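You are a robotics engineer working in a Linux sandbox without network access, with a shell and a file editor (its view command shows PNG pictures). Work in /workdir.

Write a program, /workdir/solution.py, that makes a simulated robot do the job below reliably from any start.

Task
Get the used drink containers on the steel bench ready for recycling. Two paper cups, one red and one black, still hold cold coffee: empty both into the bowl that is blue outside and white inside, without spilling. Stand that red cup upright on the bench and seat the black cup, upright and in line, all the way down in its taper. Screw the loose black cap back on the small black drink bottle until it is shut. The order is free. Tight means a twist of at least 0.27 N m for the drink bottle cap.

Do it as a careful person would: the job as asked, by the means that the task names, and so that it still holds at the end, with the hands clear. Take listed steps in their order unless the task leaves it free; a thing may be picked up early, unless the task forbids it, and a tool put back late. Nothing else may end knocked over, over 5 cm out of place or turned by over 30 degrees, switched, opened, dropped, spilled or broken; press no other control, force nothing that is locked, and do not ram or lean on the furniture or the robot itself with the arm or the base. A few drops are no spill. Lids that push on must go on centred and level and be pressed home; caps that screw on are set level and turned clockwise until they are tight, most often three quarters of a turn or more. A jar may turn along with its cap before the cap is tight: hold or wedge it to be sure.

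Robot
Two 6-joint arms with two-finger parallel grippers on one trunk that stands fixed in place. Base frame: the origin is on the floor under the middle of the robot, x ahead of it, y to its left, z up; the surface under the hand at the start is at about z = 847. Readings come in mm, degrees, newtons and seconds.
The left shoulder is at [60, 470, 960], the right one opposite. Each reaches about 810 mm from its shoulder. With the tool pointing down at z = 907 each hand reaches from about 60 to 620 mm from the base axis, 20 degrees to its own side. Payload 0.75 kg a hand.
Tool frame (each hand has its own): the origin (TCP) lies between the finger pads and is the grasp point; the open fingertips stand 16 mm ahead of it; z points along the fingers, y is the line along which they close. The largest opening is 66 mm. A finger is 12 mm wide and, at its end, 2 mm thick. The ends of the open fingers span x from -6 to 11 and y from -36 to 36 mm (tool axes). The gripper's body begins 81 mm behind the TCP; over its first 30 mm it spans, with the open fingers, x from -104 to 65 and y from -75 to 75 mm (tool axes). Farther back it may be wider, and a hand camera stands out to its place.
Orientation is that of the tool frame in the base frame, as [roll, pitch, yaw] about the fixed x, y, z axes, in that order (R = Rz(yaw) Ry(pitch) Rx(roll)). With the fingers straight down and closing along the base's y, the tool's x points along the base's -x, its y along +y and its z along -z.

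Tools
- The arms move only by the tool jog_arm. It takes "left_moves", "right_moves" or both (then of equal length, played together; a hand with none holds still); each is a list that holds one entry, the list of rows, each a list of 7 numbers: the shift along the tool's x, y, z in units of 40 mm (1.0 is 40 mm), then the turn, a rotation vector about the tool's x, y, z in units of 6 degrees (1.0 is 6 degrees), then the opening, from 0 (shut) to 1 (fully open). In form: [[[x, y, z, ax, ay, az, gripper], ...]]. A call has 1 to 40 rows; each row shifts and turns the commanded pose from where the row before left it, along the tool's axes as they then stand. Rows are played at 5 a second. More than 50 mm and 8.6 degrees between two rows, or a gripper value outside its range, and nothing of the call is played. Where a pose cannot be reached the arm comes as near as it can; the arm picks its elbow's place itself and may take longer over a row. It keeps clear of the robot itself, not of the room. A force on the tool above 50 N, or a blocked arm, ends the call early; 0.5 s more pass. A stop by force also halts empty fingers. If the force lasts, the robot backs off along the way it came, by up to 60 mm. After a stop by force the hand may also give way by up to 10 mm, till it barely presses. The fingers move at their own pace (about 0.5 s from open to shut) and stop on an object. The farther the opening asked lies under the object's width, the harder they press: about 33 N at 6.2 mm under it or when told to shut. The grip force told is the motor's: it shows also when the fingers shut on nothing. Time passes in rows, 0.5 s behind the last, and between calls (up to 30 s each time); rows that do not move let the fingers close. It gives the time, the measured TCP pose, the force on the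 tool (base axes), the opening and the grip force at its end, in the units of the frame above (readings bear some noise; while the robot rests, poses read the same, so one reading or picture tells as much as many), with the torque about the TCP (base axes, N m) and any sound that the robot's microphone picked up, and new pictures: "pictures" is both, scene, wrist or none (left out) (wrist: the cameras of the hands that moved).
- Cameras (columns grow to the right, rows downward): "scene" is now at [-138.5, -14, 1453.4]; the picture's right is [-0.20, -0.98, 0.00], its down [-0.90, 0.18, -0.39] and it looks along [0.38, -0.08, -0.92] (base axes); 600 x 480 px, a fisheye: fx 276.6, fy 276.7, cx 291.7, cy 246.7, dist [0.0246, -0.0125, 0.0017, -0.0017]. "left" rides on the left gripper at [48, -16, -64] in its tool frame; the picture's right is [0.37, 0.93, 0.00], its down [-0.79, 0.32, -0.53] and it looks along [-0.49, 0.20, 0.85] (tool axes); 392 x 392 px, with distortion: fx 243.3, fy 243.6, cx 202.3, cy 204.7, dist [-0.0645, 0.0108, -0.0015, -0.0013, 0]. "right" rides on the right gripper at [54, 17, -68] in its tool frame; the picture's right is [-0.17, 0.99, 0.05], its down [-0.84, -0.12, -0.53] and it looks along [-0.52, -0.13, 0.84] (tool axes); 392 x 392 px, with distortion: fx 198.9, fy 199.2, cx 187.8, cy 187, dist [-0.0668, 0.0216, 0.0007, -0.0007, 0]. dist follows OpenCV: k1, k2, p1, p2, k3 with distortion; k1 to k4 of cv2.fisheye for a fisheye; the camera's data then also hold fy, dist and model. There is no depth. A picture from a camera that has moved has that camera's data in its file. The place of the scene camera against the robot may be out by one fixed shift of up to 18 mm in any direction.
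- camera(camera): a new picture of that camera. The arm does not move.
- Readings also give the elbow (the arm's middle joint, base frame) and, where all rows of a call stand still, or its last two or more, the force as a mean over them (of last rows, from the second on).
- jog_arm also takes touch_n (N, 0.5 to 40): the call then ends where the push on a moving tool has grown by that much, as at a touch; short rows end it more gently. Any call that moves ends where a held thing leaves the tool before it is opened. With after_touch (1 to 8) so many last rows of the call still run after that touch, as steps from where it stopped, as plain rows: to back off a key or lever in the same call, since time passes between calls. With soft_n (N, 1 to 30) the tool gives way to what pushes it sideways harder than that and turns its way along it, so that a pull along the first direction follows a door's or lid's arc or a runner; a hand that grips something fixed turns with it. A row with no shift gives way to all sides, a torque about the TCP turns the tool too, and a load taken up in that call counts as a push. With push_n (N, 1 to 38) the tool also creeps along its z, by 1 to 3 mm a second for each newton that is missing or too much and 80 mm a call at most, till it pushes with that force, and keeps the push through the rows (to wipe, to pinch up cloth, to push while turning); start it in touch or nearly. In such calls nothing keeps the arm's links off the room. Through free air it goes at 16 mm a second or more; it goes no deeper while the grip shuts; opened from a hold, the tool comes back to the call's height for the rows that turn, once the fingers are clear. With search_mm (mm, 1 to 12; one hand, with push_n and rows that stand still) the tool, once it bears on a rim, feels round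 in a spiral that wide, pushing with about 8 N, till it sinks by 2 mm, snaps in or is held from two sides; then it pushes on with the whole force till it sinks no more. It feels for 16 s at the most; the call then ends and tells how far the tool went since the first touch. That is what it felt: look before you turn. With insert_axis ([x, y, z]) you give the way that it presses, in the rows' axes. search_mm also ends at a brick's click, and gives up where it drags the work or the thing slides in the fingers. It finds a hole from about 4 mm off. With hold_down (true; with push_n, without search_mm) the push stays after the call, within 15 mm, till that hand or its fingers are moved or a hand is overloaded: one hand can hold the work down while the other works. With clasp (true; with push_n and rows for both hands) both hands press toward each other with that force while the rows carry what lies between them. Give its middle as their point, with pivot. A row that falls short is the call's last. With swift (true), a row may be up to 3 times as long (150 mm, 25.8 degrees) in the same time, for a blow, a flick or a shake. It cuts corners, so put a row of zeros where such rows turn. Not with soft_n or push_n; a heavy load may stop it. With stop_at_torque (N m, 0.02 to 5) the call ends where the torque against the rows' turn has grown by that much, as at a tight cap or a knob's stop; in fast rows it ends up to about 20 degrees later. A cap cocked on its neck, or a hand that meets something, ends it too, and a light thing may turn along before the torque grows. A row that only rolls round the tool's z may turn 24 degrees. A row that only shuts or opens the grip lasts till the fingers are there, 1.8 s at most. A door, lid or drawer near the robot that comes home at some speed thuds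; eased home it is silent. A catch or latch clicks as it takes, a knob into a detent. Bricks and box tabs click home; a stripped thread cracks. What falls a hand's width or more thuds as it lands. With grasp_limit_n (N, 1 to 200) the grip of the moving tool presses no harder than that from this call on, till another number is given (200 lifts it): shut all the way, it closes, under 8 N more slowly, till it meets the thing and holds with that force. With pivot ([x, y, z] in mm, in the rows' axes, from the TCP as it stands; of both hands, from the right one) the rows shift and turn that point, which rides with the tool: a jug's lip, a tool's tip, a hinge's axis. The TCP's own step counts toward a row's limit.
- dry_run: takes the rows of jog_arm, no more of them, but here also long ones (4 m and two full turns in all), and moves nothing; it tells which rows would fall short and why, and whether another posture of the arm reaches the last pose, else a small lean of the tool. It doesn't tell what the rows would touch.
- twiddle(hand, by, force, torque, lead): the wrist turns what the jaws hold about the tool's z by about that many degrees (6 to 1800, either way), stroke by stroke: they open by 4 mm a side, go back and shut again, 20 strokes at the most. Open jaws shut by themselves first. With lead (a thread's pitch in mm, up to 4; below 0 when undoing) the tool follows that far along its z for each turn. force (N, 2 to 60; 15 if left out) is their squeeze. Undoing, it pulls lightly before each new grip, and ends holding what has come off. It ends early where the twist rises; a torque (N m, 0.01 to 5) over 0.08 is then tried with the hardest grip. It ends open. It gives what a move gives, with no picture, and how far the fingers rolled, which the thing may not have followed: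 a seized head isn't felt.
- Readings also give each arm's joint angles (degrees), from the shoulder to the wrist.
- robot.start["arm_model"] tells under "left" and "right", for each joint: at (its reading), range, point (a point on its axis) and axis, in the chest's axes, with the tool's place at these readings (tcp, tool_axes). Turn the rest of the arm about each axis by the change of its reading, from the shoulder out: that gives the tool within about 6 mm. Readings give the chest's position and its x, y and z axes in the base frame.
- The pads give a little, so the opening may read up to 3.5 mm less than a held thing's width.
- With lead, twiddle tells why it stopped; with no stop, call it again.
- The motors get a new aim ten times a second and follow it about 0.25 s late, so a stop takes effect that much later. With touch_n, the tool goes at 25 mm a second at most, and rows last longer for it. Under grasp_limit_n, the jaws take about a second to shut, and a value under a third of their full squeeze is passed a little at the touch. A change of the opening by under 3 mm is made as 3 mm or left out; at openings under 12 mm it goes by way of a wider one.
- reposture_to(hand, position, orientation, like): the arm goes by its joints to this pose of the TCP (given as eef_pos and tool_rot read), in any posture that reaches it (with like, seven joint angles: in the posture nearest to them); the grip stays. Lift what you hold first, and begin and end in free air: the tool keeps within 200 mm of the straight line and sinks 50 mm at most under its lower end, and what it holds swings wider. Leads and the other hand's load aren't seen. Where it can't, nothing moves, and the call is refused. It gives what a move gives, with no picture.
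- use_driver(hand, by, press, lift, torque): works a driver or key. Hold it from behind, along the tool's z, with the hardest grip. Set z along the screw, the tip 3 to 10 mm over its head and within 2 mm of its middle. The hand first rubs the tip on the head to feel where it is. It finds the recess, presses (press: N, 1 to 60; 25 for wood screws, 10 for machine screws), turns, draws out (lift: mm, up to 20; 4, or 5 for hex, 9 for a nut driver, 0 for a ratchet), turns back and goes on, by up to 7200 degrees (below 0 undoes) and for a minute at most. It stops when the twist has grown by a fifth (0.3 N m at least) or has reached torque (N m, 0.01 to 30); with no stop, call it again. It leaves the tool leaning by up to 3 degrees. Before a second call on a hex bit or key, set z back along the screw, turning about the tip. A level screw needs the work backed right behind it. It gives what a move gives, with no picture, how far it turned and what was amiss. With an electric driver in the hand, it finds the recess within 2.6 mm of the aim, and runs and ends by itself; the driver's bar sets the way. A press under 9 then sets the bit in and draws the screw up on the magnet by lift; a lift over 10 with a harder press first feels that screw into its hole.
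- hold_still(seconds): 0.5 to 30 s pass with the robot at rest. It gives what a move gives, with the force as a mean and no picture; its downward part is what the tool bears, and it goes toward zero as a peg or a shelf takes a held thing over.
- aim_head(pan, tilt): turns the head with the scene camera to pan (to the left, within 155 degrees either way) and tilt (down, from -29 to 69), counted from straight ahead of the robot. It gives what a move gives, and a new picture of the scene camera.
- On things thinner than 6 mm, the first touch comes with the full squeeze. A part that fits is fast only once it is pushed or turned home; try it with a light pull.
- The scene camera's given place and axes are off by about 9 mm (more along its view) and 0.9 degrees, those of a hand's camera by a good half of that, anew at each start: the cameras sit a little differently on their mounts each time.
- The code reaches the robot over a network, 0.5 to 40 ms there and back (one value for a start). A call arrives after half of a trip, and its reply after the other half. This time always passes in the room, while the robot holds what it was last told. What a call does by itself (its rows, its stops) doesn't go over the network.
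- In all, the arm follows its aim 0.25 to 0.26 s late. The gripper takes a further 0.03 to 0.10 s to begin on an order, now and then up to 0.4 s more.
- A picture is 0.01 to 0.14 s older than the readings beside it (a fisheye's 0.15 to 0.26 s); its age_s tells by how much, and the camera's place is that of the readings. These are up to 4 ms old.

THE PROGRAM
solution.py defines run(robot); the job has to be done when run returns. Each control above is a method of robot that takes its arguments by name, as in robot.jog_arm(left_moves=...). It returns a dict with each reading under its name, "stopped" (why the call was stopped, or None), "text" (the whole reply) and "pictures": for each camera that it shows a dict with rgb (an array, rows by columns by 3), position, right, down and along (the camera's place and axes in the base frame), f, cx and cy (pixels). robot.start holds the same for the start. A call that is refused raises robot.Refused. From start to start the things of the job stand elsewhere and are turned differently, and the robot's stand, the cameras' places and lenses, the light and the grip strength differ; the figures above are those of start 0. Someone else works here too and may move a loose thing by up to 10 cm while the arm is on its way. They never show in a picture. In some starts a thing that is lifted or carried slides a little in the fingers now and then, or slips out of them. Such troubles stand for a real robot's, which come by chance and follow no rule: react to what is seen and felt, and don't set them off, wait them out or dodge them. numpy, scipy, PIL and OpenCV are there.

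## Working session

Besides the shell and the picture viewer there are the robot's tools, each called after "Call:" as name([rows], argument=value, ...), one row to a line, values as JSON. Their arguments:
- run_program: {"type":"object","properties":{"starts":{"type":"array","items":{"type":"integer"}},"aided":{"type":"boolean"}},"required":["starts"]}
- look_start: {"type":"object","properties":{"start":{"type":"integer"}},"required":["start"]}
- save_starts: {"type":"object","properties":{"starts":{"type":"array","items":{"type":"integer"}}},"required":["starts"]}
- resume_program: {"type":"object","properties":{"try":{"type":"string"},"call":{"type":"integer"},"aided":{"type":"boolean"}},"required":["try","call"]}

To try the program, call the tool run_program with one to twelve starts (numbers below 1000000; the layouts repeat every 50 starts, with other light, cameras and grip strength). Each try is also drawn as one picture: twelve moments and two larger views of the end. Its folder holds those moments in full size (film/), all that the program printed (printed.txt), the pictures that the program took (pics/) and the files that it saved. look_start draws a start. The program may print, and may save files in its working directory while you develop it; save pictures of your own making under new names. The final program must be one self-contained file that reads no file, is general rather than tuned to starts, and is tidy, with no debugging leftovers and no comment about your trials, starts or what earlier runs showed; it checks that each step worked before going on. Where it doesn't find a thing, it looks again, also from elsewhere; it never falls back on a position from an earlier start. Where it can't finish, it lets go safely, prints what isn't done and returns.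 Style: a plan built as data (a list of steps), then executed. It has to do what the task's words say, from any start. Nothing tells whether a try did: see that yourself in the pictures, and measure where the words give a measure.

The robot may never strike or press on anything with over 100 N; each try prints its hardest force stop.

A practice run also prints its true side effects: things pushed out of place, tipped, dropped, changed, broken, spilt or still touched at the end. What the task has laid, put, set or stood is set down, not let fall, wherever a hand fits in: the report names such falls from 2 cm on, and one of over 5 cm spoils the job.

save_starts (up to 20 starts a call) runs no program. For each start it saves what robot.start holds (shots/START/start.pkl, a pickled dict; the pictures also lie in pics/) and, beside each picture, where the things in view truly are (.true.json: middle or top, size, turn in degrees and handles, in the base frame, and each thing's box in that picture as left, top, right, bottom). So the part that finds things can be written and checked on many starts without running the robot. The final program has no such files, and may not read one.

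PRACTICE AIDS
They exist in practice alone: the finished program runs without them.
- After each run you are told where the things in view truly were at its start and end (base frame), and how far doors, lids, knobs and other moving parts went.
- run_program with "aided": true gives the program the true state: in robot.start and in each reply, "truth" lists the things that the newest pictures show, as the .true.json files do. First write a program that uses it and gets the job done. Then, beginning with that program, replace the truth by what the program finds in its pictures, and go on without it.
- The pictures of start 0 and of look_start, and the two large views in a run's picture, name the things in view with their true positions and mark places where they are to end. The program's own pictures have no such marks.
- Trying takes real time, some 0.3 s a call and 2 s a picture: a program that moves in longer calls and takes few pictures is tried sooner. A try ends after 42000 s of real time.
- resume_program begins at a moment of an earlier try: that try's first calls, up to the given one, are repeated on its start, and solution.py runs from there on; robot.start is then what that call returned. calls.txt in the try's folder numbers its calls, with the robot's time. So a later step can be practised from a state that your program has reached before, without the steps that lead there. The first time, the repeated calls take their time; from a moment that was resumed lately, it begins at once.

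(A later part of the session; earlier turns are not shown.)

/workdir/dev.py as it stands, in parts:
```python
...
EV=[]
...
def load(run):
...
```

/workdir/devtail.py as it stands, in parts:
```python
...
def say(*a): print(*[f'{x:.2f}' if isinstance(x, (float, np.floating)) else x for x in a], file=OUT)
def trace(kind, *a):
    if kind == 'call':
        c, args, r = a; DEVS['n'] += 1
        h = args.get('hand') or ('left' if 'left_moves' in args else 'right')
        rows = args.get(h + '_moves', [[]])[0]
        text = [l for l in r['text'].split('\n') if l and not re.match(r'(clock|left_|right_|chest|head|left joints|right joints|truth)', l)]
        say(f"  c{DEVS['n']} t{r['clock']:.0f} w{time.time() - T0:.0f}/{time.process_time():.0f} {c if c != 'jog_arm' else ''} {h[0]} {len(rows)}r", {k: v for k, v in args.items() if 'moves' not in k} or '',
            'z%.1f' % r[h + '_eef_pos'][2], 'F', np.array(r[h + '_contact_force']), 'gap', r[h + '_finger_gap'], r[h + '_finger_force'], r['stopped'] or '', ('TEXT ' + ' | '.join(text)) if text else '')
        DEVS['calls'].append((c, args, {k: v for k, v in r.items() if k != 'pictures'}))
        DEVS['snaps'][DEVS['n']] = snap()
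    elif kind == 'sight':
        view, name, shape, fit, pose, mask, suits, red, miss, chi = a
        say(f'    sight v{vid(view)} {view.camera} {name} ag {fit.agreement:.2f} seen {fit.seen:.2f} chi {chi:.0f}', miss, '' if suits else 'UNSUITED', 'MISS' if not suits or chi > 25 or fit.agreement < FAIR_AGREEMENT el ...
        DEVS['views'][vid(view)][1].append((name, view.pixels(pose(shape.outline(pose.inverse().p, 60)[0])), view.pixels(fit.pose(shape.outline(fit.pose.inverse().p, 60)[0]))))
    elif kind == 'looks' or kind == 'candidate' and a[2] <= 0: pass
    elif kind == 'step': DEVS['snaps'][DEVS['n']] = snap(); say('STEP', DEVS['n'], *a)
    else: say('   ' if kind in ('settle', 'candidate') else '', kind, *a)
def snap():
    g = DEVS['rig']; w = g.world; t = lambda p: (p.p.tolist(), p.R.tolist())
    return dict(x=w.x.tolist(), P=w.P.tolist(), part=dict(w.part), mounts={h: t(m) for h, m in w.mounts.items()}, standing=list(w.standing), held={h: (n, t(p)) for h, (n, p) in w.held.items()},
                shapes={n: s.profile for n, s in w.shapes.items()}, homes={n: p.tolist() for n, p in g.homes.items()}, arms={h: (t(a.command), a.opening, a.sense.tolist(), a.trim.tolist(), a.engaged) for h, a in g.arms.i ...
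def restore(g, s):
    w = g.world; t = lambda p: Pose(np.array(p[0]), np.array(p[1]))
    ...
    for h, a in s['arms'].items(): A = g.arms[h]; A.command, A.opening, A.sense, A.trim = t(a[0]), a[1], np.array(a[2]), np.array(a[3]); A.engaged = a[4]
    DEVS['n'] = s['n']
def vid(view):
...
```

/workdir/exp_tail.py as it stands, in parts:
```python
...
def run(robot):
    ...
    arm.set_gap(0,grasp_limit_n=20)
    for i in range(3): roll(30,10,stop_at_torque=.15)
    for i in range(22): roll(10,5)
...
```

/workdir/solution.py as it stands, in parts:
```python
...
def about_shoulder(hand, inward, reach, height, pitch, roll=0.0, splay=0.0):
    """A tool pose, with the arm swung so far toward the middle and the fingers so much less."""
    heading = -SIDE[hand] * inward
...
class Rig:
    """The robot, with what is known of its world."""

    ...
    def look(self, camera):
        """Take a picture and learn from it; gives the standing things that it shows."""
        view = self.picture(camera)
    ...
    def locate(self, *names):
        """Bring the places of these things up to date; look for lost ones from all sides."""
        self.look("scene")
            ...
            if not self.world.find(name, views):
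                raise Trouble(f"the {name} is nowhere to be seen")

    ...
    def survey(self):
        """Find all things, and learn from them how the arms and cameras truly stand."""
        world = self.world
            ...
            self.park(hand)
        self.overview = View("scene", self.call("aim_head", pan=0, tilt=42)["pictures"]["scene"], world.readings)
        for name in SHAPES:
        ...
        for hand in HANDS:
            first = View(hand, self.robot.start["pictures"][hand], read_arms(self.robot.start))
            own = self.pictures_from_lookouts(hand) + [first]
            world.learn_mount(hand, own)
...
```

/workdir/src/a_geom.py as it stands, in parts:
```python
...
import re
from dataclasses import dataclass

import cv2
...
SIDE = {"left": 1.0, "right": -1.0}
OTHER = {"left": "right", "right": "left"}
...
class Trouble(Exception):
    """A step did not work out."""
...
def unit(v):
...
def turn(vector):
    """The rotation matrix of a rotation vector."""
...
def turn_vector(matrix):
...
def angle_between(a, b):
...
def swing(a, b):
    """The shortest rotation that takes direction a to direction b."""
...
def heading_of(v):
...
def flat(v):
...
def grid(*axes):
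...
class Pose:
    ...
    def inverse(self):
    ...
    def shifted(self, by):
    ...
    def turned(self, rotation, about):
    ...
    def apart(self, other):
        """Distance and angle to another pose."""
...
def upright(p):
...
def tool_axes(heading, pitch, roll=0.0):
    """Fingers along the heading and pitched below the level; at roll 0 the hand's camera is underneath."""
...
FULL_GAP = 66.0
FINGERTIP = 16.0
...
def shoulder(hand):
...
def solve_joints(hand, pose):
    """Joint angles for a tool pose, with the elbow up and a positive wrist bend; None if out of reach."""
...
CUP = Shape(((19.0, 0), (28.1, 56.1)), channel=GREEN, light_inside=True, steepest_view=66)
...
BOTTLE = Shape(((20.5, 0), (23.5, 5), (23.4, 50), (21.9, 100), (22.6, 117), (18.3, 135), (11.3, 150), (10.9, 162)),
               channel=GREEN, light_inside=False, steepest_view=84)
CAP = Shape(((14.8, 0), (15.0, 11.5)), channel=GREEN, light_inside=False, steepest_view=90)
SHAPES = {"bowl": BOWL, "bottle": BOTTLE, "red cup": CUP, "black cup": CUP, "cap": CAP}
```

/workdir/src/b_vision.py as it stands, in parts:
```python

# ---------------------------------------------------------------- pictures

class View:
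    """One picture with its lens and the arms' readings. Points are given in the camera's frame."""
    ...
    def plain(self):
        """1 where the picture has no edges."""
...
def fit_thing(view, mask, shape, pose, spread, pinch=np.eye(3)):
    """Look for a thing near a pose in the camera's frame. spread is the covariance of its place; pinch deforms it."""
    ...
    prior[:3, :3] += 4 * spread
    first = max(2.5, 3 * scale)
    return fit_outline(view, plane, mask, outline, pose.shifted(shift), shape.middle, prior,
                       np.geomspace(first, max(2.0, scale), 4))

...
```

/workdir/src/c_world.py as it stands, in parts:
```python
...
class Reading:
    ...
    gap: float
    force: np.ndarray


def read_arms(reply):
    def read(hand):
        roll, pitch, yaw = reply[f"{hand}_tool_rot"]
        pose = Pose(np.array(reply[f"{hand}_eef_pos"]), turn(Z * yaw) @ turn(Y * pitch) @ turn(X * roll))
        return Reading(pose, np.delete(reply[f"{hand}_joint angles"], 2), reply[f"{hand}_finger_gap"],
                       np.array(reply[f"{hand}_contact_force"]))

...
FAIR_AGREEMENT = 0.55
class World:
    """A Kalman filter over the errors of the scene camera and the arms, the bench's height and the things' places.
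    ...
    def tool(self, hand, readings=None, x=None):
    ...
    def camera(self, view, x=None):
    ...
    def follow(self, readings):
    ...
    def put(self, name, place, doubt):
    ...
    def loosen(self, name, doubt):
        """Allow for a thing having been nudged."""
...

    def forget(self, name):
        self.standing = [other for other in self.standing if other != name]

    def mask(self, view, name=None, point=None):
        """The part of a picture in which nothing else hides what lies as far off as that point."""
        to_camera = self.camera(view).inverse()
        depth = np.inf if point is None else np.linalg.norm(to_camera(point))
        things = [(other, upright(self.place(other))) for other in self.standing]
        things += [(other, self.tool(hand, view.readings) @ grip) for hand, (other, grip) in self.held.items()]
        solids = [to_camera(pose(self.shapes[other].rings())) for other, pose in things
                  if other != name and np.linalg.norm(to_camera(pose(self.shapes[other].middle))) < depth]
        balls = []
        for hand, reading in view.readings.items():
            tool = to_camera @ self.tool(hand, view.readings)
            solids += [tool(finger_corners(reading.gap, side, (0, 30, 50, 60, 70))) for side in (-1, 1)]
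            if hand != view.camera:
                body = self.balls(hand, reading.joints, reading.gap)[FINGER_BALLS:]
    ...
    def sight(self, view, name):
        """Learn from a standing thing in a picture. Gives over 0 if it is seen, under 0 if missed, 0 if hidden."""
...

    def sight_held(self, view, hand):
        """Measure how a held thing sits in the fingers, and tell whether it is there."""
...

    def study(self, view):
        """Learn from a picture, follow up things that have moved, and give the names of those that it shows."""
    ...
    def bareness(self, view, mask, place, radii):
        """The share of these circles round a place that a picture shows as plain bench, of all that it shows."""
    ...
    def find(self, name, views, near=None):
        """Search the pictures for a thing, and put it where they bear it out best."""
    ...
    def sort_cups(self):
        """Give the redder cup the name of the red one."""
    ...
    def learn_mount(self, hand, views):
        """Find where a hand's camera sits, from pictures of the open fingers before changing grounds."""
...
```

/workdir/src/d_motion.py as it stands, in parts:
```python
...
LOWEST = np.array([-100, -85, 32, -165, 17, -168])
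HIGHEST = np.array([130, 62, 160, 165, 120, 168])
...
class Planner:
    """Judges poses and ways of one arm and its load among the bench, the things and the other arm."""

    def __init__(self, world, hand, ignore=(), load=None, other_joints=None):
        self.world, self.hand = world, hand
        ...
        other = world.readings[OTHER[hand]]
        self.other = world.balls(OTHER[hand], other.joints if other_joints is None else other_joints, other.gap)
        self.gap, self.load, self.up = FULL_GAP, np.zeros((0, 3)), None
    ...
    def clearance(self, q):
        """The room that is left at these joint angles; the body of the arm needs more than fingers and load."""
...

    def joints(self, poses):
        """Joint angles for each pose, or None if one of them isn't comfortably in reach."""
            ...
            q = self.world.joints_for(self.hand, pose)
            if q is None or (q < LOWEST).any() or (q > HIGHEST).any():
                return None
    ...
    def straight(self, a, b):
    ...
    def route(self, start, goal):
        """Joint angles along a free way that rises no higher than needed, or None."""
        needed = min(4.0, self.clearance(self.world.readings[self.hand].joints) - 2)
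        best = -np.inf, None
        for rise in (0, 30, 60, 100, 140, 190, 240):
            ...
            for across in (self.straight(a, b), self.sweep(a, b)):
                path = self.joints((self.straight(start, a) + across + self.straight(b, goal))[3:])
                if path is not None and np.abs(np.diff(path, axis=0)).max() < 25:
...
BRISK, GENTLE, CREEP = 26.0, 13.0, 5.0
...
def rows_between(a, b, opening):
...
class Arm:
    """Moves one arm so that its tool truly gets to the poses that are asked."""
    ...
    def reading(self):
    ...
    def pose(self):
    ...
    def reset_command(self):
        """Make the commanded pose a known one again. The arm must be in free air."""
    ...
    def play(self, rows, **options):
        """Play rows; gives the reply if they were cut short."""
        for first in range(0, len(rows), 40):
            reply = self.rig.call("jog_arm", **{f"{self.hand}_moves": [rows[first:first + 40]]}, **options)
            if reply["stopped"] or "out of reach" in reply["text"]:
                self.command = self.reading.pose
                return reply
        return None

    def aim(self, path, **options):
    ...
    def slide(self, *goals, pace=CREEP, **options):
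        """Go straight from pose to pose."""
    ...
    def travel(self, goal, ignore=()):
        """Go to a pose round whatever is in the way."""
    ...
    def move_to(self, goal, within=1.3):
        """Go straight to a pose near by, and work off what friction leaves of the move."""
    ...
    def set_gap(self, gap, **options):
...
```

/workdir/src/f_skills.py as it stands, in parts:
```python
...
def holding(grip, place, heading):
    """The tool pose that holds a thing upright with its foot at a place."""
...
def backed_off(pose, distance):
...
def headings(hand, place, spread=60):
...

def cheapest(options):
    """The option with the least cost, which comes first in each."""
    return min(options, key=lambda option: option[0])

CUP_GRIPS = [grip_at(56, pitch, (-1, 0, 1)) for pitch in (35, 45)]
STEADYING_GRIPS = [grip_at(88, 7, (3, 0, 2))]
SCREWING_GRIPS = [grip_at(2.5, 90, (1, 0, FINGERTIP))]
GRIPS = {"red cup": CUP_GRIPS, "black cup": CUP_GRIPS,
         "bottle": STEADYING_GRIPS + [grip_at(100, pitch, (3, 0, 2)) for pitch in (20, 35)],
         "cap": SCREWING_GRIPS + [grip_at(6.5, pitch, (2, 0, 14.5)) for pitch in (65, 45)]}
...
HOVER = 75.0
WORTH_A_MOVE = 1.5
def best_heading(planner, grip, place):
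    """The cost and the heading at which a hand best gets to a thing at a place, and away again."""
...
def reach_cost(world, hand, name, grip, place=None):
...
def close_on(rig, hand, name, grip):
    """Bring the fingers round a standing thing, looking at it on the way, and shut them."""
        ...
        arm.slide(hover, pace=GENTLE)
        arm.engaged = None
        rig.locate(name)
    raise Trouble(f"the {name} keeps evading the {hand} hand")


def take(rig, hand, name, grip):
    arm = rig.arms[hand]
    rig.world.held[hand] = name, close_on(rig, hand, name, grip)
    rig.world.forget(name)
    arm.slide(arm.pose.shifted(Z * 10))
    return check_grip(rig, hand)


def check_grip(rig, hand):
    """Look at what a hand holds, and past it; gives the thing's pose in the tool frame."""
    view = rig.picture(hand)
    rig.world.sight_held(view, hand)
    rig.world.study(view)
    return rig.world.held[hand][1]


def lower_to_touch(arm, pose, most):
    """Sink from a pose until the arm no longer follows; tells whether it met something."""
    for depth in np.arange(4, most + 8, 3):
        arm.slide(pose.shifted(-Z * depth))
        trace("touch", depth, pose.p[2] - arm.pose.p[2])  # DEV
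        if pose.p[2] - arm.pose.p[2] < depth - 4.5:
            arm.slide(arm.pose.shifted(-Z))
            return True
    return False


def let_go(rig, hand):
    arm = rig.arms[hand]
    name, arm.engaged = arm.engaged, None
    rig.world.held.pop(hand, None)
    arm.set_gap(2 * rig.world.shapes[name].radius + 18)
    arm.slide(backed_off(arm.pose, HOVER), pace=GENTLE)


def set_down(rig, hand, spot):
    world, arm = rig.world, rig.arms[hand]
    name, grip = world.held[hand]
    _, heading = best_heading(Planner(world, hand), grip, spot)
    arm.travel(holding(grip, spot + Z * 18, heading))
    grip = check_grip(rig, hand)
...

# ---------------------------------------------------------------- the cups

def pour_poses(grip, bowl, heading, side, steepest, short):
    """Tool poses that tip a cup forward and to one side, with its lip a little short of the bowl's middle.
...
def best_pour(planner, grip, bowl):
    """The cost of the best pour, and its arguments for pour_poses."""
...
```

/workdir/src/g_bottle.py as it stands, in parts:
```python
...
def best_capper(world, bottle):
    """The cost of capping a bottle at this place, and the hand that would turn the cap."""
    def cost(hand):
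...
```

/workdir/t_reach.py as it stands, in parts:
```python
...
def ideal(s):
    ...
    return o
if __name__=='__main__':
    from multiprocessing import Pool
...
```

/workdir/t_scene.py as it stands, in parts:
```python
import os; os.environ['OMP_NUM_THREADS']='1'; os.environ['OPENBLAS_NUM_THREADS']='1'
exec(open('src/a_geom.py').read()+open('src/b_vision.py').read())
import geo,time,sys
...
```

```bash
cd /workdir && python3 - <<'E'
import re
def sub(f,a,b,n=1):
    s=open(f).read(); assert s.count(a)>=1,(f,a); open(f,'w').write(s.replace(a,b) if n==0 else s.replace(a,b,n))
# geometry: extra shapes
sub('src/a_geom.py','''SHAPES = {''','''SEATED_CAP, NESTED_CUP = 155.0, 26.0
CAPPED_BOTTLE = replace(BOTTLE, profile=BOTTLE.profile[:-1] + ((14.8, 153.5), (15.0, 165)))
CUP_STACK = replace(CUP, profile=CUP.profile + ((24.3, 58.5), (CUP.radius, CUP.height + NESTED_CUP)), vagueness=3.0)
SHAPES = {''')
sub('src/a_geom.py','import dataclass\n','import dataclass, replace\n')
# world
sub('src/c_world.py','''    force: np.ndarray
''','''    twist: float
''')
sub('src/c_world.py','''np.array(reply[f"{hand}_contact_force"]))''','''-pose.axis @ reply[f"{hand}_moment"])''')
s=open('src/c_world.py').read()
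a=s.index('    def sight_held'); b=s.index('    def study')
s=s[:a]+'''    def sight_in_hand(self, view, name, grip):
        """How a thing sits in the fingers, from their camera's picture; None if it isn't seen there."""
        shape, mount = self.shapes[name], self.mounts[view.camera]
        mask = self.mask(view, name, (self.tool(view.camera) @ grip)(shape.middle))
        for doubt, leans in ((2.5, [0]), (5.0, [-24, -12, 0, 12, 24])):
            fit = max((fit_thing(view, mask, shape, mount.inverse() @ grip.turned(turn(Y * lean), Z), np.eye(3) * doubt ** 2,
                                 np.eye(3) - give * np.outer(grip.R[1], grip.R[1]))
                       for lean in leans for give in (0, 0.04, 0.08, 0.11, 0.14)), key=lambda f: f.agreement * (f.seen > 0.2))
            trace("sight", view, name, shape, fit, mount.inverse() @ grip, mask, True, 0, np.r_[(mount @ fit.pose)(shape.middle) - grip(shape.middle), turn_vector(swing(grip.axis, (mount @ fit.pose).axis))], 0)  # DEV
            if fit.agreement > FAIR_AGREEMENT:
                return mount @ fit.pose
        return None

'''+s[b:]
s=s.replace('''    def forget(self, name):
        self.standing = [other for other in self.standing if other != name]
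''','''    def forget(self, name):
        self.standing = [other for other in self.standing if other != name]

    def carrier(self, name):
        return next((hand for hand, load in self.held.items() if load[0] == name), None)

    def imagined(self, places):
        """This world with empty hands and some things elsewhere, or gone if their place is None."""
        other = copy.copy(self)
        other.x, other.P, other.held = self.x.copy(), self.P.copy(), {}
        for name, place in places.items():
            other.forget(name)
            if place is not None:
                other.put(name, place, 1.0)
        return other
''')
open('src/c_world.py','w').write(s)

# motion
sub('src/d_motion.py','''    def __init__(self, world, hand, ignore=(), load=None, other_joints=None):''','''    def __init__(self, world, hand, ignore=(), load=None):''')
sub('src/d_motion.py','''other.joints if other_joints is None else other_joints, other.gap)''','''other.joints, other.gap)''')
sub('src/d_motion.py','''    def joints(self, poses):''','''    def joints(self, poses, lowest=LOWEST, highest=HIGHEST):''')
sub('src/d_motion.py','''(q < LOWEST).any() or (q > HIGHEST).any():''','''(q < lowest).any() or (q > highest).any():''')
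sub('src/d_motion.py','''        needed = min(4.0, self.clearance(self.world.readings[self.hand].joints) - 2)
''','''        now = self.world.readings[self.hand].joints
        needed, limits = min(4.0, self.clearance(now) - 2), (np.minimum(LOWEST, now) - 3, np.maximum(HIGHEST, now) + 3)
''')
sub('src/d_motion.py','''self.straight(b, goal))[3:])''','''self.straight(b, goal))[3:], *limits)''')
sub('src/d_motion.py','''            if reply["stopped"] or "out of reach" in reply["text"]:
                self.command = self.reading.pose
                return reply
        return None
''','''            cut_short = reply["stopped"] or "out of reach" in reply["text"]
            if cut_short:
                self.command = self.reading.pose
            self.rig.check_loads()
            if cut_short:
                return reply
        return None
''')
open('src/d_motion.py','a').write('''
    def roll(self, angle, about, sink=0.0, step=8.0, **options):
        """Turn about a line along the tool's z, and follow that line by sink."""
        count = int(np.ceil(abs(angle) / step))
        rest = upright([0, 0, 0])
        row = rest.turned(turn(Z * angle / count), about).shifted(Z * sink / count)
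        for _ in range(count):
            self.command = self.command @ row
        return self.play(rows_between(rest, row, self.opening) * count, **options)
''')
E
cat > src/e_rig.py <<'E'


# ---------------------------------------------------------------- looking round

def about_shoulder(hand, inward, reach, height, pitch, splay=0.0):
    """A tool pose, with the arm swung so far toward the middle and the fingers so much less."""
    heading = -SIDE[hand] * inward
    return Pose(flat(shoulder(hand)) + turn(Z * heading) @ X * reach + Z * height,
                tool_axes(heading + SIDE[hand] * splay, pitch))


PARKED = (0, 240, 1157, 90)
LOOKOUTS = ((50, 340, 1130, 88), (66, 390, 1090, 68, 30), (35, 430, 1110, 80, -30))


class Rig:
    """The robot, with what is known of its world."""

    def __init__(self, robot):
        self.robot, self.world = robot, World(read_arms(robot.start))
        self.arms = {hand: Arm(self, hand) for hand in HANDS}
        self.homes, self.bare_spots = {}, []

    def call(self, control, **arguments):
        reply = getattr(self.robot, control)(**arguments)
        self.world.follow(read_arms(reply))
        trace("call", control, arguments, reply)  # DEV
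        return reply

    def check_loads(self):
        """Notice a thing that has left the fingers."""
        for hand, (name, _) in self.world.held.items():
            if self.arms[hand].reading.gap < 0.9 * self.world.shapes[name].radius:
                self.lose_load(hand)

    def lose_load(self, hand):
        name, grip = self.world.held.pop(hand)
        self.world.put(name, (self.arms[hand].pose @ grip).p, 15.0)
        raise Trouble(f"the {name} slipped out of the {hand} hand")

    def picture(self, camera):
        return View(camera, self.robot.camera(camera=camera)["pictures"][camera], self.world.readings)

    def look(self, camera):
        """Take a picture and learn from it; gives the standing things that it shows."""
        return self.world.study(self.picture(camera))

    def park(self, hand):
        arm, parked = self.arms[hand], about_shoulder(hand, *PARKED)
        if arm.pose.apart(parked)[0] > 50:
            arm.travel(parked)
            arm.reset_command()

    def at_rest(self, places):
        """The world as it would be with both arms parked and some things elsewhere."""
        world = self.world.imagined(places)
        poses = {hand: about_shoulder(hand, *PARKED) for hand in HANDS}
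        world.readings = {hand: Reading(pose, solve_joints(hand, pose), FULL_GAP, 0.0) for hand, pose in poses.items()}
        return world

    def pictures_from_lookouts(self, hand):
        views = []
        for lookout in LOOKOUTS:
            with contextlib.suppress(Trouble):
                self.arms[hand].travel(about_shoulder(hand, *lookout))
            views.append(self.picture(hand))
        self.park(hand)
        return views

    def locate(self, *names):
        """Bring the places of these things up to date; look for lost ones from all sides."""
        world, overview = self.world, self.picture("scene")
        world.study(overview)
        for name in names:
            if name in world.standing or world.find(name, [overview], world.place(name)):
                continue
            views = [view for hand in HANDS if hand not in world.held
                     for view in self.pictures_from_lookouts(hand)] + [self.picture("scene")]
            if not world.find(name, views):
                raise Trouble(f"the {name} is nowhere to be seen")
        self.note_bare_spots(overview)

    def note_bare_spots(self, overview):
        """List the places, among those where the things were found, at which the bench is plain."""
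        area = cv2.convexHull(np.array([home[:2] for home in self.homes.values()], np.float32))
        mask = cv2.erode(self.world.mask(overview), np.ones((7, 7)))
        self.bare_spots = []
        for spot in grid(np.arange(250, 700, 20), np.arange(-340, 341, 20), [self.world.bench]):
            outside = -cv2.pointPolygonTest(area, spot[:2].tolist(), True)
            radii = np.arange(3, np.clip(38 + outside, 32, 55), 4)
            if outside < 75 and self.world.bareness(overview, mask, spot, radii) > 0.97:
                self.bare_spots.append(spot)

    def free_spots(self, name, world):
        """The places at which a thing has room to stand."""
        def has_room(spot, other):
            return np.linalg.norm(spot - world.place(other)) > world.shapes[name].radius + world.shapes[other].radius + 20

        return [spot for spot in [world.place(name)] + self.bare_spots
                if all(has_room(spot, other) for other in world.standing if other != name)]

    def survey(self):
        """Find all things, and learn from them how the arms and cameras truly stand."""
        world = self.world
        for hand in HANDS:
            self.park(hand)
        overview = View("scene", self.call("aim_head", pan=0, tilt=42)["pictures"]["scene"], world.readings)
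        for name in SHAPES:
            if name != "cap" and name not in world.standing:
                world.find(name, [overview])
        views = []
        for hand in HANDS:
            first = View(hand, self.robot.start["pictures"][hand], read_arms(self.robot.start))
            own = self.pictures_from_lookouts(hand) + [first]
            world.learn_mount(hand, own)
            views += own
        now = world.readings
        for view in views:
            world.follow(view.readings)
            for name in world.standing:
                world.sight(view, name)
        world.follow(now)
        for name in SHAPES:
            if name not in world.standing and not world.find(name, [overview] + views):
                raise Trouble(f"the {name} is nowhere to be seen")
        world.sort_cups()
        self.homes = {name: world.place(name) for name in SHAPES}
E
python3 - <<'E'
s=open('/workdir/src/f_skills.py').read()
a=s.index('def take('); b=s.index('# ---------------------------------------------------------------- the cups')
pour=s[b:]
s=s[:a]+'''def take(rig, hand, name, grip):
    arm = rig.arms[hand]
    rig.world.held[hand] = name, close_on(rig, hand, name, grip)
    rig.world.forget(name)
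    arm.slide(arm.pose.shifted(Z * 10))
    return check_grip(rig, hand)


def check_grip(rig, hand, around=True):
    """Look at what a hand holds, and past it if asked; gives the thing's pose in the tool frame."""
    world, view = rig.world, rig.picture(hand)
    name, grip = world.held[hand]
    world.held[hand] = name, world.sight_in_hand(view, name, grip) or grip
    if around:
        world.study(view)
    return world.held[hand][1]


def lower_to_touch(arm, pose, most, lag=4.5):
    """Sink from a pose until the arm stays behind by lag; tells whether it met something."""
    for depth in np.arange(4, most + lag + 4, 3):
        arm.slide(pose.shifted(-Z * depth))
        trace("touch", depth, pose.p[2] - arm.pose.p[2])  # DEV
        if pose.p[2] - arm.pose.p[2] < depth - lag:
            arm.slide(arm.pose.shifted(-Z * 1.5))
            return True
    return False


def let_go(rig, hand, back=HOVER):
    arm = rig.arms[hand]
    name, arm.engaged = arm.engaged, None
    rig.world.held.pop(hand, None)
    arm.set_gap(2 * rig.world.shapes[name].radius + 18)
    while back > 25 and Planner(rig.world, hand).joints([backed_off(arm.pose, back)]) is None:
        back -= 10
    arm.slide(backed_off(arm.pose, back), pace=GENTLE)


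def set_down(rig, hand, spot):
    world, arm = rig.world, rig.arms[hand]
    name, grip = world.held[hand]
    _, heading = best_heading(Planner(world, hand), grip, spot)
    arm.travel(holding(grip, spot + Z * 18, heading))
    grip = check_grip(rig, hand)
    above = holding(grip, flat(spot) + Z * (world.bench + 5), heading)
    if Planner(world, hand).cost(above) == np.inf:
        raise Trouble(f"there is no room to set down the {name}")
    arm.move_to(above)
    if not lower_to_touch(arm, above, 14):
        raise Trouble(f"the {name} didn't meet the bench")
    world.put(name, (arm.pose @ grip).p, 4.0)
    let_go(rig, hand)
    if name not in rig.look(hand):
        raise Trouble(f"the {name} isn't standing where it was set down")


def put_away(rig, hand, cost_at=lambda spot: 0.0):
    """Set what a hand holds down near by, where that is easy and cost_at is small."""
    world, best = rig.world, (np.inf, None)
    name, grip = world.held[hand]
    planner = Planner(world, hand)
    spots = [(best_heading(planner, grip, spot)[0] + np.linalg.norm(spot - world.place(name)) / 500, spot)
             for spot in rig.free_spots(name, world)]
    for cost, spot in sorted(spots, key=first):
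        if cost < best[0]:
            best = cheapest([best, (cost + min(cost_at(spot), 10), spot)])
    trace("put", name, *best)  # DEV
    if best[1] is None:
        raise Trouble(f"there is no place to set down the {name}")
    set_down(rig, hand, best[1])


def shift_to(rig, name, cost_at):
    """See to it that a thing stands where cost_at is small; move it only if that is worth it."""
    world, options = rig.world, [(cost_at(rig.world.place(name)) - WORTH_A_MOVE, None, None, None)]
    if options[0][0] > 0:
        spots = sorted(((cost_at(spot) + np.linalg.norm(spot - world.place(name)) / 800, spot)
                        for spot in rig.free_spots(name, world)), key=first)
        for hand, grip in itertools.product(HANDS, GRIPS[name]):
            taking = reach_cost(world, hand, name, grip)
            for cost, spot in spots:
                if cost + taking / 2 < cheapest(options)[0]:
                    options.append((cost + (taking + reach_cost(world, hand, name, grip, spot)) / 2, hand, grip, spot))
    cost, hand, grip, spot = cheapest(options)
    trace("shift", name, cost, hand, spot)  # DEV
    if cost == np.inf:
        raise Trouble(f"the {name} can't be brought within reach")
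    if hand:
        take(rig, hand, name, grip)
        set_down(rig, hand, spot)
        rig.park(hand)
'''
s=s.replace('''def cheapest(options):
    """The option with the least cost, which comes first in each."""
    return min(options, key=lambda option: option[0])''','''def first(option):
    return option[0]


def cheapest(options):
    """The option with the least cost, which comes first in each."""
    return min(options, key=first)''')
s=s.replace('''        arm.engaged = None
        rig.locate(name)
''','''        arm.engaged = None
        rig.look("scene")
        if name not in world.standing:
            break
''')
open('/workdir/src/f_skills.py','w').write(s)
open('/workdir/src/g_cups.py','w').write('\n\n'+pour+'''

def carry_over(rig, hand, target, plan):
    """Carry a cup to the first of the poses that plan(grip, place) gives for a thing, and give these poses.

    The thing is looked at from a little way off and from above, and followed if it has been moved.
    """
    world, arm = rig.world, rig.arms[hand]
    for _ in range(4):
        if target not in world.standing:
            break
        place = world.place(target)
        over = plan(world.held[hand][1], place)[0]
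        stand_off = over.shifted(-unit(flat(over.axis)) * (world.shapes[target].radius + 45))
        if Planner(world, hand).cost(stand_off) < np.inf:
            arm.travel(stand_off)
            world.loosen(target, 1.5)
            check_grip(rig, hand)
        if target in world.standing and np.linalg.norm(world.place(target) - place) < 15:
            arm.travel(plan(world.held[hand][1], world.place(target))[0])
            grip = check_grip(rig, hand)
            rig.look("scene")
            if target in world.standing and np.linalg.norm(world.place(target) - place) < 15:
                return plan(grip, world.place(target))
    raise Trouble(f"the {target} isn't where it was")


def empty_cup(rig, name):
    """Take a cup, first moving it to where the better hand for pouring gets at it, and tip it out over the bowl."""
    world = rig.world
    rig.locate(name, "bowl")
    pours = [(best_pour(Planner(world, hand, [name], (name, grip)), grip, world.place("bowl"))[0], hand, grip)
             for hand in HANDS for grip in CUP_GRIPS]
    least = cheapest(pours)[0]
    if least == np.inf:
        raise Trouble("no hand can pour into the bowl")

    def best_pourer(place):
        return cheapest((cost - least + reach_cost(world, hand, name, grip, place), hand, grip)
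                        for cost, hand, grip in pours if cost < np.inf)

    def plan(grip, bowl):
        cost, style = best_pour(Planner(world, hand), grip, bowl)
        trace("pour", hand, cost, np.array(style))  # DEV
        if cost == np.inf:
            raise Trouble(f"the {hand} hand can't pour into the bowl")
        return pour_poses(grip, bowl, *style)

    shift_to(rig, name, lambda place: best_pourer(place)[0])
    _, hand, grip = best_pourer(world.place(name))
    arm = rig.arms[hand]
    take(rig, hand, name, grip)
    poses = carry_over(rig, hand, "bowl", plan)
    arm.slide(*poses, pace=POURING_PACE)
    rig.call("hold_still", seconds=2.5)
    tilt = angle_between(arm.pose.R @ check_grip(rig, hand, around=False).axis, Z)
    trace("tilt", tilt)  # DEV
    reached = int(np.argmin([arm.pose.apart(pose)[1] for pose in poses]))
    arm.slide(*poses[reached::-1], pace=BRISK)
    if tilt < DRAINED_TILT:
        raise Trouble(f"the {name} didn't tip far enough")


def nesting_poses(grip, place, heading):
    """Tool poses with a cup over the one that stands at a place, in it, and left behind."""
    over, seated = (holding(grip, place + Z * height, heading) for height in (CUP.height + 14, NESTED_CUP))
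    return over, seated, backed_off(seated, HOVER)


def best_nesting(world, hand, grip, place):
    planner = Planner(world, hand, ["red cup", "black cup"], ("black cup", grip))
    return cheapest((planner.cost(*nesting_poses(grip, place, heading)), heading) for heading in headings(hand, place))


def stand_red_cup(rig):
    """Stand the red cup where the black one can be put into it, and out of the way of the work that follows."""
    world, hand = rig.world, rig.world.carrier("red cup")
    if not hand:
        return rig.locate("red cup")
    resting, cleared = rig.at_rest({}), rig.at_rest({"black cup": None})
    pours = [(best_pour(Planner(cleared, side, (), ("black cup", grip)), grip, world.place("bowl")), side, grip)
             for side in HANDS for grip in CUP_GRIPS]
    _, style, pourer, grip = cheapest((cost + min(reach_cost(resting, side, "black cup", grip), WORTH_A_MOVE), style, side, grip)
                                      for (cost, style), side, grip in pours)
    pour = pour_poses(grip, world.place("bowl"), *style)[::4]
    capping = min(rig.free_spots("bottle", cleared), key=lambda spot: best_capper(cleared, spot)[0])

    def hindrance(spot):
        then, later = resting.imagined({"red cup": spot}), cleared.imagined({"red cup": spot})
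        costs = [reach_cost(then, pourer, "black cup", grip), Planner(later, pourer, (), ("black cup", grip)).cost(*pour),
                 best_capper(later, capping)[0]]
        costs += [min(reach_cost(later, side, name, GRIPS[name][0]) for side in HANDS) for name in ("bottle", "cap")]
        return np.minimum(costs, 4).sum()

    unhindered = hindrance(None)
    put_away(rig, hand, lambda spot: best_nesting(cleared, pourer, grip, spot)[0] + hindrance(spot) - unhindered)
    rig.park(hand)


def nest_cups(rig):
    """Lower the black cup into the red one until the taper stops it."""
    world = rig.world

    def best_nester(place):
        return cheapest((cost + best_nesting(world, hand, grip, place)[0], hand, grip) for cost, hand, grip in takes)

    def plan(grip, place):
        cost, heading = best_nesting(world, hand, grip, place)
        if cost == np.inf:
            raise Trouble(f"the {hand} hand can't get over the red cup")
        return nesting_poses(grip, place, heading)

    hand = world.carrier("black cup")
    if not hand:
        rig.locate("red cup", "black cup")
        takes = [(reach_cost(world, hand, "black cup", grip), hand, grip) for hand in HANDS for grip in CUP_GRIPS]
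        shift_to(rig, "red cup", lambda place: best_nester(place)[0])
        _, hand, grip = best_nester(world.place("red cup"))
        take(rig, hand, "black cup", grip)
    arm = rig.arms[hand]
    over, seated, _ = carry_over(rig, hand, "red cup", plan)
    arm.move_to(over)
    nearly = seated.shifted(Z * 9)
    arm.slide(nearly)
    met = lower_to_touch(arm, nearly, 18, lag=9)
    trace("nested", arm.pose.p - seated.p)  # DEV
    if not met or arm.pose.p[2] > nearly.p[2]:
        arm.slide(over)
        raise Trouble("the black cup didn't seat in the red one")
    world.shapes["red cup"] = CUP_STACK
    world.loosen("red cup", 3.0)
    let_go(rig, hand)
    trace("stack seen", rig.look(hand))  # DEV
    rig.park(hand)
''')
s=open('/workdir/src/g_cups.py').read()
s=s.replace('def pour_poses(','POURING_PACE = 11.0\nDRAINED_TILT = 92.0\n\n\ndef pour_poses(')
open('/workdir/src/g_cups.py','w').write(s)
E
git mv 2>/dev/null; rm src/g_bottle.py; cat > src/h_bottle.py <<'E'


# ---------------------------------------------------------------- the bottle

STROKE = 304.0
THREAD_PITCH = 2.8
TIGHT_READING = 0.38
PROBES = [np.zeros(3)] + [turn(Z * angle) @ X * radius for radius, step in ((3, 60), (6, 30)) for angle in range(0, 360, step)]


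def over_neck(hand, grip, bottle, height):
    """The upright tool pose, wound back for a stroke, with the cap's lower edge this high over the bottle's foot."""
    R = tool_axes(heading_of(bottle - shoulder(hand)) + STROKE / 2, 90)
    return Pose(bottle + Z * height + CAP.middle - R @ grip(CAP.middle), R)


def best_capper(world, bottle):
    """The cost of capping a bottle at this place, and the hand that would turn the cap."""
    def cost(hand):
        poses = [over_neck(hand, SCREWING_GRIPS[0], bottle, BOTTLE.height + h) for h in (-10, 28)]
        turning = Planner(world, hand, ["bottle"]).cost(*(pose.turned(turn(-Z * STROKE / 2), pose.p) for pose in poses))
        if turning == np.inf:
            return turning
        fetching = 0.8 * ("cap" in world.standing and np.linalg.norm(world.place("cap") - shoulder(hand)) > 620)
        return turning + fetching + reach_cost(world, OTHER[hand], "bottle", STEADYING_GRIPS[0], bottle)

    return cheapest((cost(hand), hand) for hand in HANDS)


def place_bottle(rig):
    """Have the bottle stand where one hand can steady it and the other turn its cap; gives that other hand."""
    shift_to(rig, "bottle", lambda place: best_capper(rig.world, place)[0])
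    return best_capper(rig.world, rig.world.place("bottle"))[1]


def meet_at_bottle(rig, hand, grip):
    """Bring one hand over the neck, and grip the bottle with the other."""
    world, holder = rig.world, rig.arms[OTHER[hand]]
    place = world.place("bottle")
    rig.arms[hand].travel(over_neck(hand, grip, place, BOTTLE.height + 28))
    held = close_on(rig, holder.hand, "bottle", STEADYING_GRIPS[0])
    world.put("bottle", (holder.pose @ held)(BOTTLE.middle), 2.0)
    if np.linalg.norm(world.place("bottle") - place) > 15:
        rig.arms[hand].travel(over_neck(hand, grip, world.place("bottle"), BOTTLE.height + 28))


def holds_against_pull(arm):
    """Whether a light pull leaves the tool where it is."""
    start = arm.pose
    arm.slide(start.shifted(Z * 9))
    risen = arm.pose.p[2] - start.p[2]
    trace("pull", risen)  # DEV
    arm.slide(start.shifted(-Z))
    return risen < 4.5


def start_cap(rig):
    """Set the cap on the neck, feeling round for it if need be, and turn it until the thread holds it."""
    world = rig.world
    rig.locate("bottle", "cap")
    hand = place_bottle(rig)
    rig.locate("bottle", "cap")
    shift_to(rig, "cap", lambda place: reach_cost(world, hand, "cap", SCREWING_GRIPS[0], place))
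    arm, mouth = rig.arms[hand], BOTTLE.height
    meet_at_bottle(rig, hand, take(rig, hand, "cap", SCREWING_GRIPS[0]))
    trace("step", "probing", hand)  # DEV
    for probe in PROBES[:7] + PROBES:
        grip = check_grip(rig, hand, around=False)
        if angle_between(grip.axis, -Z) > 12:
            raise Trouble("the cap sits askew in the fingers")
        above = over_neck(hand, grip, world.place("bottle") + probe, mouth + 4)
        arm.move_to(above, within=1.0)
        trace("over", rig, probe)  # DEV
        lower_to_touch(arm, above, 12, lag=6)
        edge = (arm.pose @ grip).p[2] - world.bench
        trace("edge", edge, rig)  # DEV
        mouth = max(mouth, edge)
        if edge < mouth - 3:
            jammed = arm.roll(STROKE, grip(CAP.middle), THREAD_PITCH + 1, stop_at_torque=0.15)
            trace("turned", rig)  # DEV
            if holds_against_pull(arm):
                del world.held[hand]
                world.shapes["bottle"] = CAPPED_BOTTLE
                return
        arm.slide(arm.pose.shifted(Z * (mouth + 6 - edge)))
    raise Trouble("the cap doesn't find the bottle's thread")


def tighten_cap(rig):
    """Turn the cap, stroke by stroke, until the wrist reads a twist well over what counts as tight."""
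    world, grip = rig.world, SCREWING_GRIPS[0]
    hand = next((hand for hand in HANDS if rig.arms[hand].engaged == "cap"), None)
    if not hand:
        rig.locate("bottle")
        hand = place_bottle(rig)
        rig.arms[hand].set_gap(2 * CAP.radius + 18)
        meet_at_bottle(rig, hand, grip)
        rig.arms[hand].engaged = "cap"
        rig.arms[hand].move_to(over_neck(hand, grip, world.place("bottle"), SEATED_CAP))
    arm = rig.arms[hand]
    for squeeze in (20, 24, 30, 40, 40):
        arm.set_gap(2 * CAP.radius + 14)
        arm.roll(-STROKE / 2 + SIDE[hand] * arm.reading.joints[5] + 8, np.zeros(3))
        seen = world.sight_in_hand(rig.picture(hand), "cap", grip)
        if seen:
            arm.move_to(arm.pose.shifted(arm.pose.R @ (seen(CAP.middle) - Z * (FINGERTIP - 7))), within=1.5)
        arm.set_gap(0, grasp_limit_n=squeeze)
        trace("regrip", rig)  # DEV
        if abs(arm.reading.gap - 2 * CAP.radius) > 4:
            raise Trouble("the fingers missed the cap")
        if arm.roll(STROKE - 60, np.zeros(3), THREAD_PITCH + 1, stop_at_torque=0.13):
            for _ in range(14):
                trace("twist", arm.reading.joints[5], arm.reading.twist)  # DEV
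                if arm.reading.twist > TIGHT_READING:
                    trace("tight", rig)  # DEV
                    let_go(rig, hand, back=35)
                    let_go(rig, OTHER[hand])
                    return
                arm.roll(4, np.zeros(3))
    raise Trouble("the cap doesn't get tight")
E
cat > src/i_plan.py <<'E'


# ---------------------------------------------------------------- the plan

def clear_hands(rig):
    """Let go of what the hands grip, set down what they carry, and park them."""
    for hand in sorted(HANDS, key=lambda hand: (hand in rig.world.held, rig.arms[hand].engaged == "bottle")):
        for _ in range(TRIES):
            try:
                if hand in rig.world.held:
                    put_away(rig, hand)
                elif rig.arms[hand].engaged:
                    let_go(rig, hand)
                rig.park(hand)
                break
            except Trouble as trouble:
                print(f"While clearing the hands: {trouble}")
                trace("Trouble", trouble)  # DEV


def inspect(rig):
    clear_hands(rig)
    seen = rig.look("scene")
    trace("final", seen)  # DEV


@dataclass
class Step:
    what: str
    action: object
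    arguments: tuple = ()
    after: tuple = ("find the things",)


PLAN = [
    Step("find the things", Rig.survey, after=()),
    Step("empty the red cup", empty_cup, ("red cup",)),
    Step("stand the red cup on the bench", stand_red_cup, after=("empty the red cup",)),
    Step("empty the black cup", empty_cup, ("black cup",)),
    Step("seat the black cup in the red one", nest_cups, after=("stand the red cup on the bench", "empty the black cup")),
    Step("set the cap on the bottle", start_cap),
    Step("tighten the cap", tighten_cap, after=("set the cap on the bottle",)),
    Step("check the result", inspect),
]
TRIES = 3


def attempt(rig, step):
    for _ in range(TRIES):
        trace("step", step.what)  # DEV
        try:
            step.action(rig, *step.arguments)
            return True
        except Trouble as trouble:
            print(f"Trying to {step.what}: {trouble}")
            trace("Trouble", trouble)  # DEV
            clear_hands(rig)
    return False


def run(robot):
    rig, to_do = Rig(robot), [step.what for step in PLAN]
    for step in PLAN:
        if not set(step.after) & set(to_do) and attempt(rig, step):
            to_do.remove(step.what)
    clear_hands(rig)
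    print("Not done: " + "; ".join(to_do) if to_do else "All steps are done.")
E
sed -i 's/for first in range(0, len(rows), 40):/for begin in range(0, len(rows), 40):/; s/rows\[first:first + 40\]/rows[begin:begin + 40]/' src/d_motion.py
sed -i 's/            first = View(hand/            at_start = View(hand/; s/(hand) + \[first\]/(hand) + [at_start]/' src/e_rig.py
sed -i 's/    first = max(2.5, 3 \* scale)/    widest = max(2.5, 3 * scale)/; s/np.geomspace(first,/np.geomspace(widest,/' src/b_vision.py
python3 - <<'E'
s=open('/workdir/devtail.py').read()
s=s.replace("    else: say('   ' if","    elif any(isinstance(x, Rig) for x in a): say(' ', kind, *[x for x in a if not isinstance(x, Rig)], truth_of('bottle', kind))\n    else: say('   ' if")
s=s.replace("def snap():","""def truth_of(word, kind):
    g = DEVS['rig']
    if 'truth' not in g.robot.start: return ''
    h = next((h for h in HANDS if g.arms[h].engaged == 'bottle'), 'scene'); r = g.robot.camera(camera=h); DEVS['n'] += 1
    T = [t for t in r['truth'] if word in t['name']]; DEVS['calls'].append(('camera', dict(v=vid(View(h, r['pictures'][h], g.world.readings)), kind=kind), dict(truth=r['truth'])))
    return f"v{len(DEVS['views']) - 1} TRUE " + (f"cap-bottle {np.subtract(T[1]['centre'], T[0]['centre'])} yaw {T[0].get('yaw')} {T[1].get('yaw')} tilt {T[0]['tilt']} {T[1]['tilt']} est err {(g.world.place('bottle') - T[0]['centre'] + 81 * Z)}" if len(T) == 2 else '?')
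def snap():""")
s=s.replace("homes={n: p.tolist() for n, p in g.homes.items()},","homes={n: p.tolist() for n, p in g.homes.items()}, spots=np.array(g.bare_spots).round(1).tolist() if full else None,")
s=s.replace("def snap():","def snap(full=True):").replace("        DEVS['snaps'][DEVS['n']] = snap()\n","        DEVS['snaps'][DEVS['n']] = snap()\n")
s=s.replace("    DEVS['n'] = s['n']","    DEVS['n'] = s['n']; g.bare_spots = list(np.array(s['spots']))")
open('/workdir/devtail.py','w').write(s)
E
cat > t_dry.py <<'E'
# kinematic dry run of the whole plan with perfect perception
from dev import *
import dev, t_reach, traceback
dev.friction_lead=lambda *a:0
class Fake:
    class Refused(Exception): pass
    def __init__(s,st):
        s.start=geo.start(st); R=read_arms(s.start); s.pose={h:R[h].pose for h in HANDS}; s.gap={h:66 for h in HANDS}; s.rows=0; s.calls=0; s.tw=0
    def reply(s,stop=None):
        r=dict(stopped=stop,text='')
        for h in HANDS:
            q=solve_joints(h,s.pose[h]); assert q is not None and abs(q[5])<175 and abs(q[3])<175 and q[4]<126,q
            r.update({h+'_eef_pos':s.pose[h].p,h+'_tool_rot':Rotation.from_matrix(s.pose[h].R).as_euler('xyz',degrees=True),h+'_joint angles':np.insert(q,2,0),h+'_finger_gap':s.gap[h],h+'_moment':Z*.5})
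        return r
    def jog_arm(s,**k):
        h='left' if 'left_moves' in k else 'right'; s.calls+=1
        for r in k[h+'_moves'][0]:
            q0=solve_joints(h,s.pose[h]); s.pose[h]=s.pose[h]@Pose(np.array(r[:3])*40,turn(np.array(r[3:6])*6)); s.rows+=1; s.reply()
            assert np.abs(solve_joints(h,s.pose[h])-q0).max()<30,'jump'
            e=s.rig.arms[h].engaged; s.gap[h]=max(66*r[6],1.9*SHAPES[e].radius if e else 0)
        return s.reply('torque' if k.get('stop_at_torque')==.13 else None)
    def reposture_to(s,**k): return s.reply()
    hold_still=reposture_to
def job(st,moved=None):
    EV.clear(); t=time.time(); F=Fake(st); W=t_reach.ideal(st); out=[]
    homes={n:W.place(n) for n in W.standing}
    if moved is not None:
        g=np.random.default_rng(st*100+moved); n=list(SHAPES)[moved%5]
        for _ in range(100):
            p=W.place(n)+turn(Z*g.uniform(0,360))@X*g.uniform(50,100)
            if all(np.linalg.norm(p-W.place(o))>SHAPES[o].radius+SHAPES[n].radius+15 for o in W.standing if o!=n): W.put(n,p,1); out.append(f'[{n} {(p-homes[n])[:2].round()}]'); break
    def survey(g):
        F.rig=g
        for h in HANDS: g.park(h)
        g.world.x=W.x; g.world.standing=W.standing; g.homes=homes
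        for h in HANDS: g.pictures_from_lookouts(h)
    def spots(g,o):
        hull=cv2.convexHull(np.array([p[:2] for p in homes.values()],np.float32))
        g.bare_spots=[p for p in grid(np.arange(250,700,20),np.arange(-340,341,20),[W.bench]) if cv2.pointPolygonTest(hull,p[:2].tolist(),True)>=-25]
    Rig.note_bare_spots=spots; PLAN[0].action=survey; Rig.picture=lambda g,c:None; World.study=lambda w,v:list(w.standing); World.sight_in_hand=lambda w,v,n,g:g
    def touch(arm,pose,most,lag=0): arm.slide(pose.shifted(-Z*{14:5,18:9,12:10}[most])); return True
    dev.lower_to_touch=touch; dev.holds_against_pull=lambda a:True; dev.print=lambda *a:out.append(a[0][:90]) if 'All' not in a[0] and a[0][:90] not in out else 0
    try: run(F)
    except Exception: out.append(traceback.format_exc()[-500:])
    o=[f'{e[1][:3]}>{e[3][0]}({e[4][0]:.0f},{e[4][1]:.0f}) {e[2]:.1f}' if e[0]=='shift' else f'put{e[2]:.1f}' if e[0]=='put' else f'pour {e[1][0]}{e[2]:.1f}/{e[3][2]:.0f}' for e in EV if e[0]=='shift' and e[3] or e[0] in('put','pour')]
    return f'{st} {time.time()-t:.0f}s {F.rows}r '+' '.join(dict.fromkeys(o))+' '+' | '.join(out)
if __name__=='__main__':
    from multiprocessing import Pool
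    for o in Pool(2).imap(job,[int(a) for a in sys.argv[1:]] or range(40)): print(o,flush=True)
E
timeout 560 python3 t_dry.py 0 1 20 27
```

```text
0 12s 1286r pour l0.7/58 put0.2 bot>r(330,-80) 1.6 put0.3 bot>r(330,-80) 1.4 Trying to set the cap on the bottle: there is no free way for the right arm
1 10s 1123r pour r1.5/50 put0.2 bot>r(370,-60) 2.0 
20 11s 1182r pour l0.9/58 put0.3 bot>r(350,-140) 1.0 
27 9s 1248r pour l0.9/58 put0.2 bot>r(350,-120) 1.0 cap>r(450,-140) 1.2 
```

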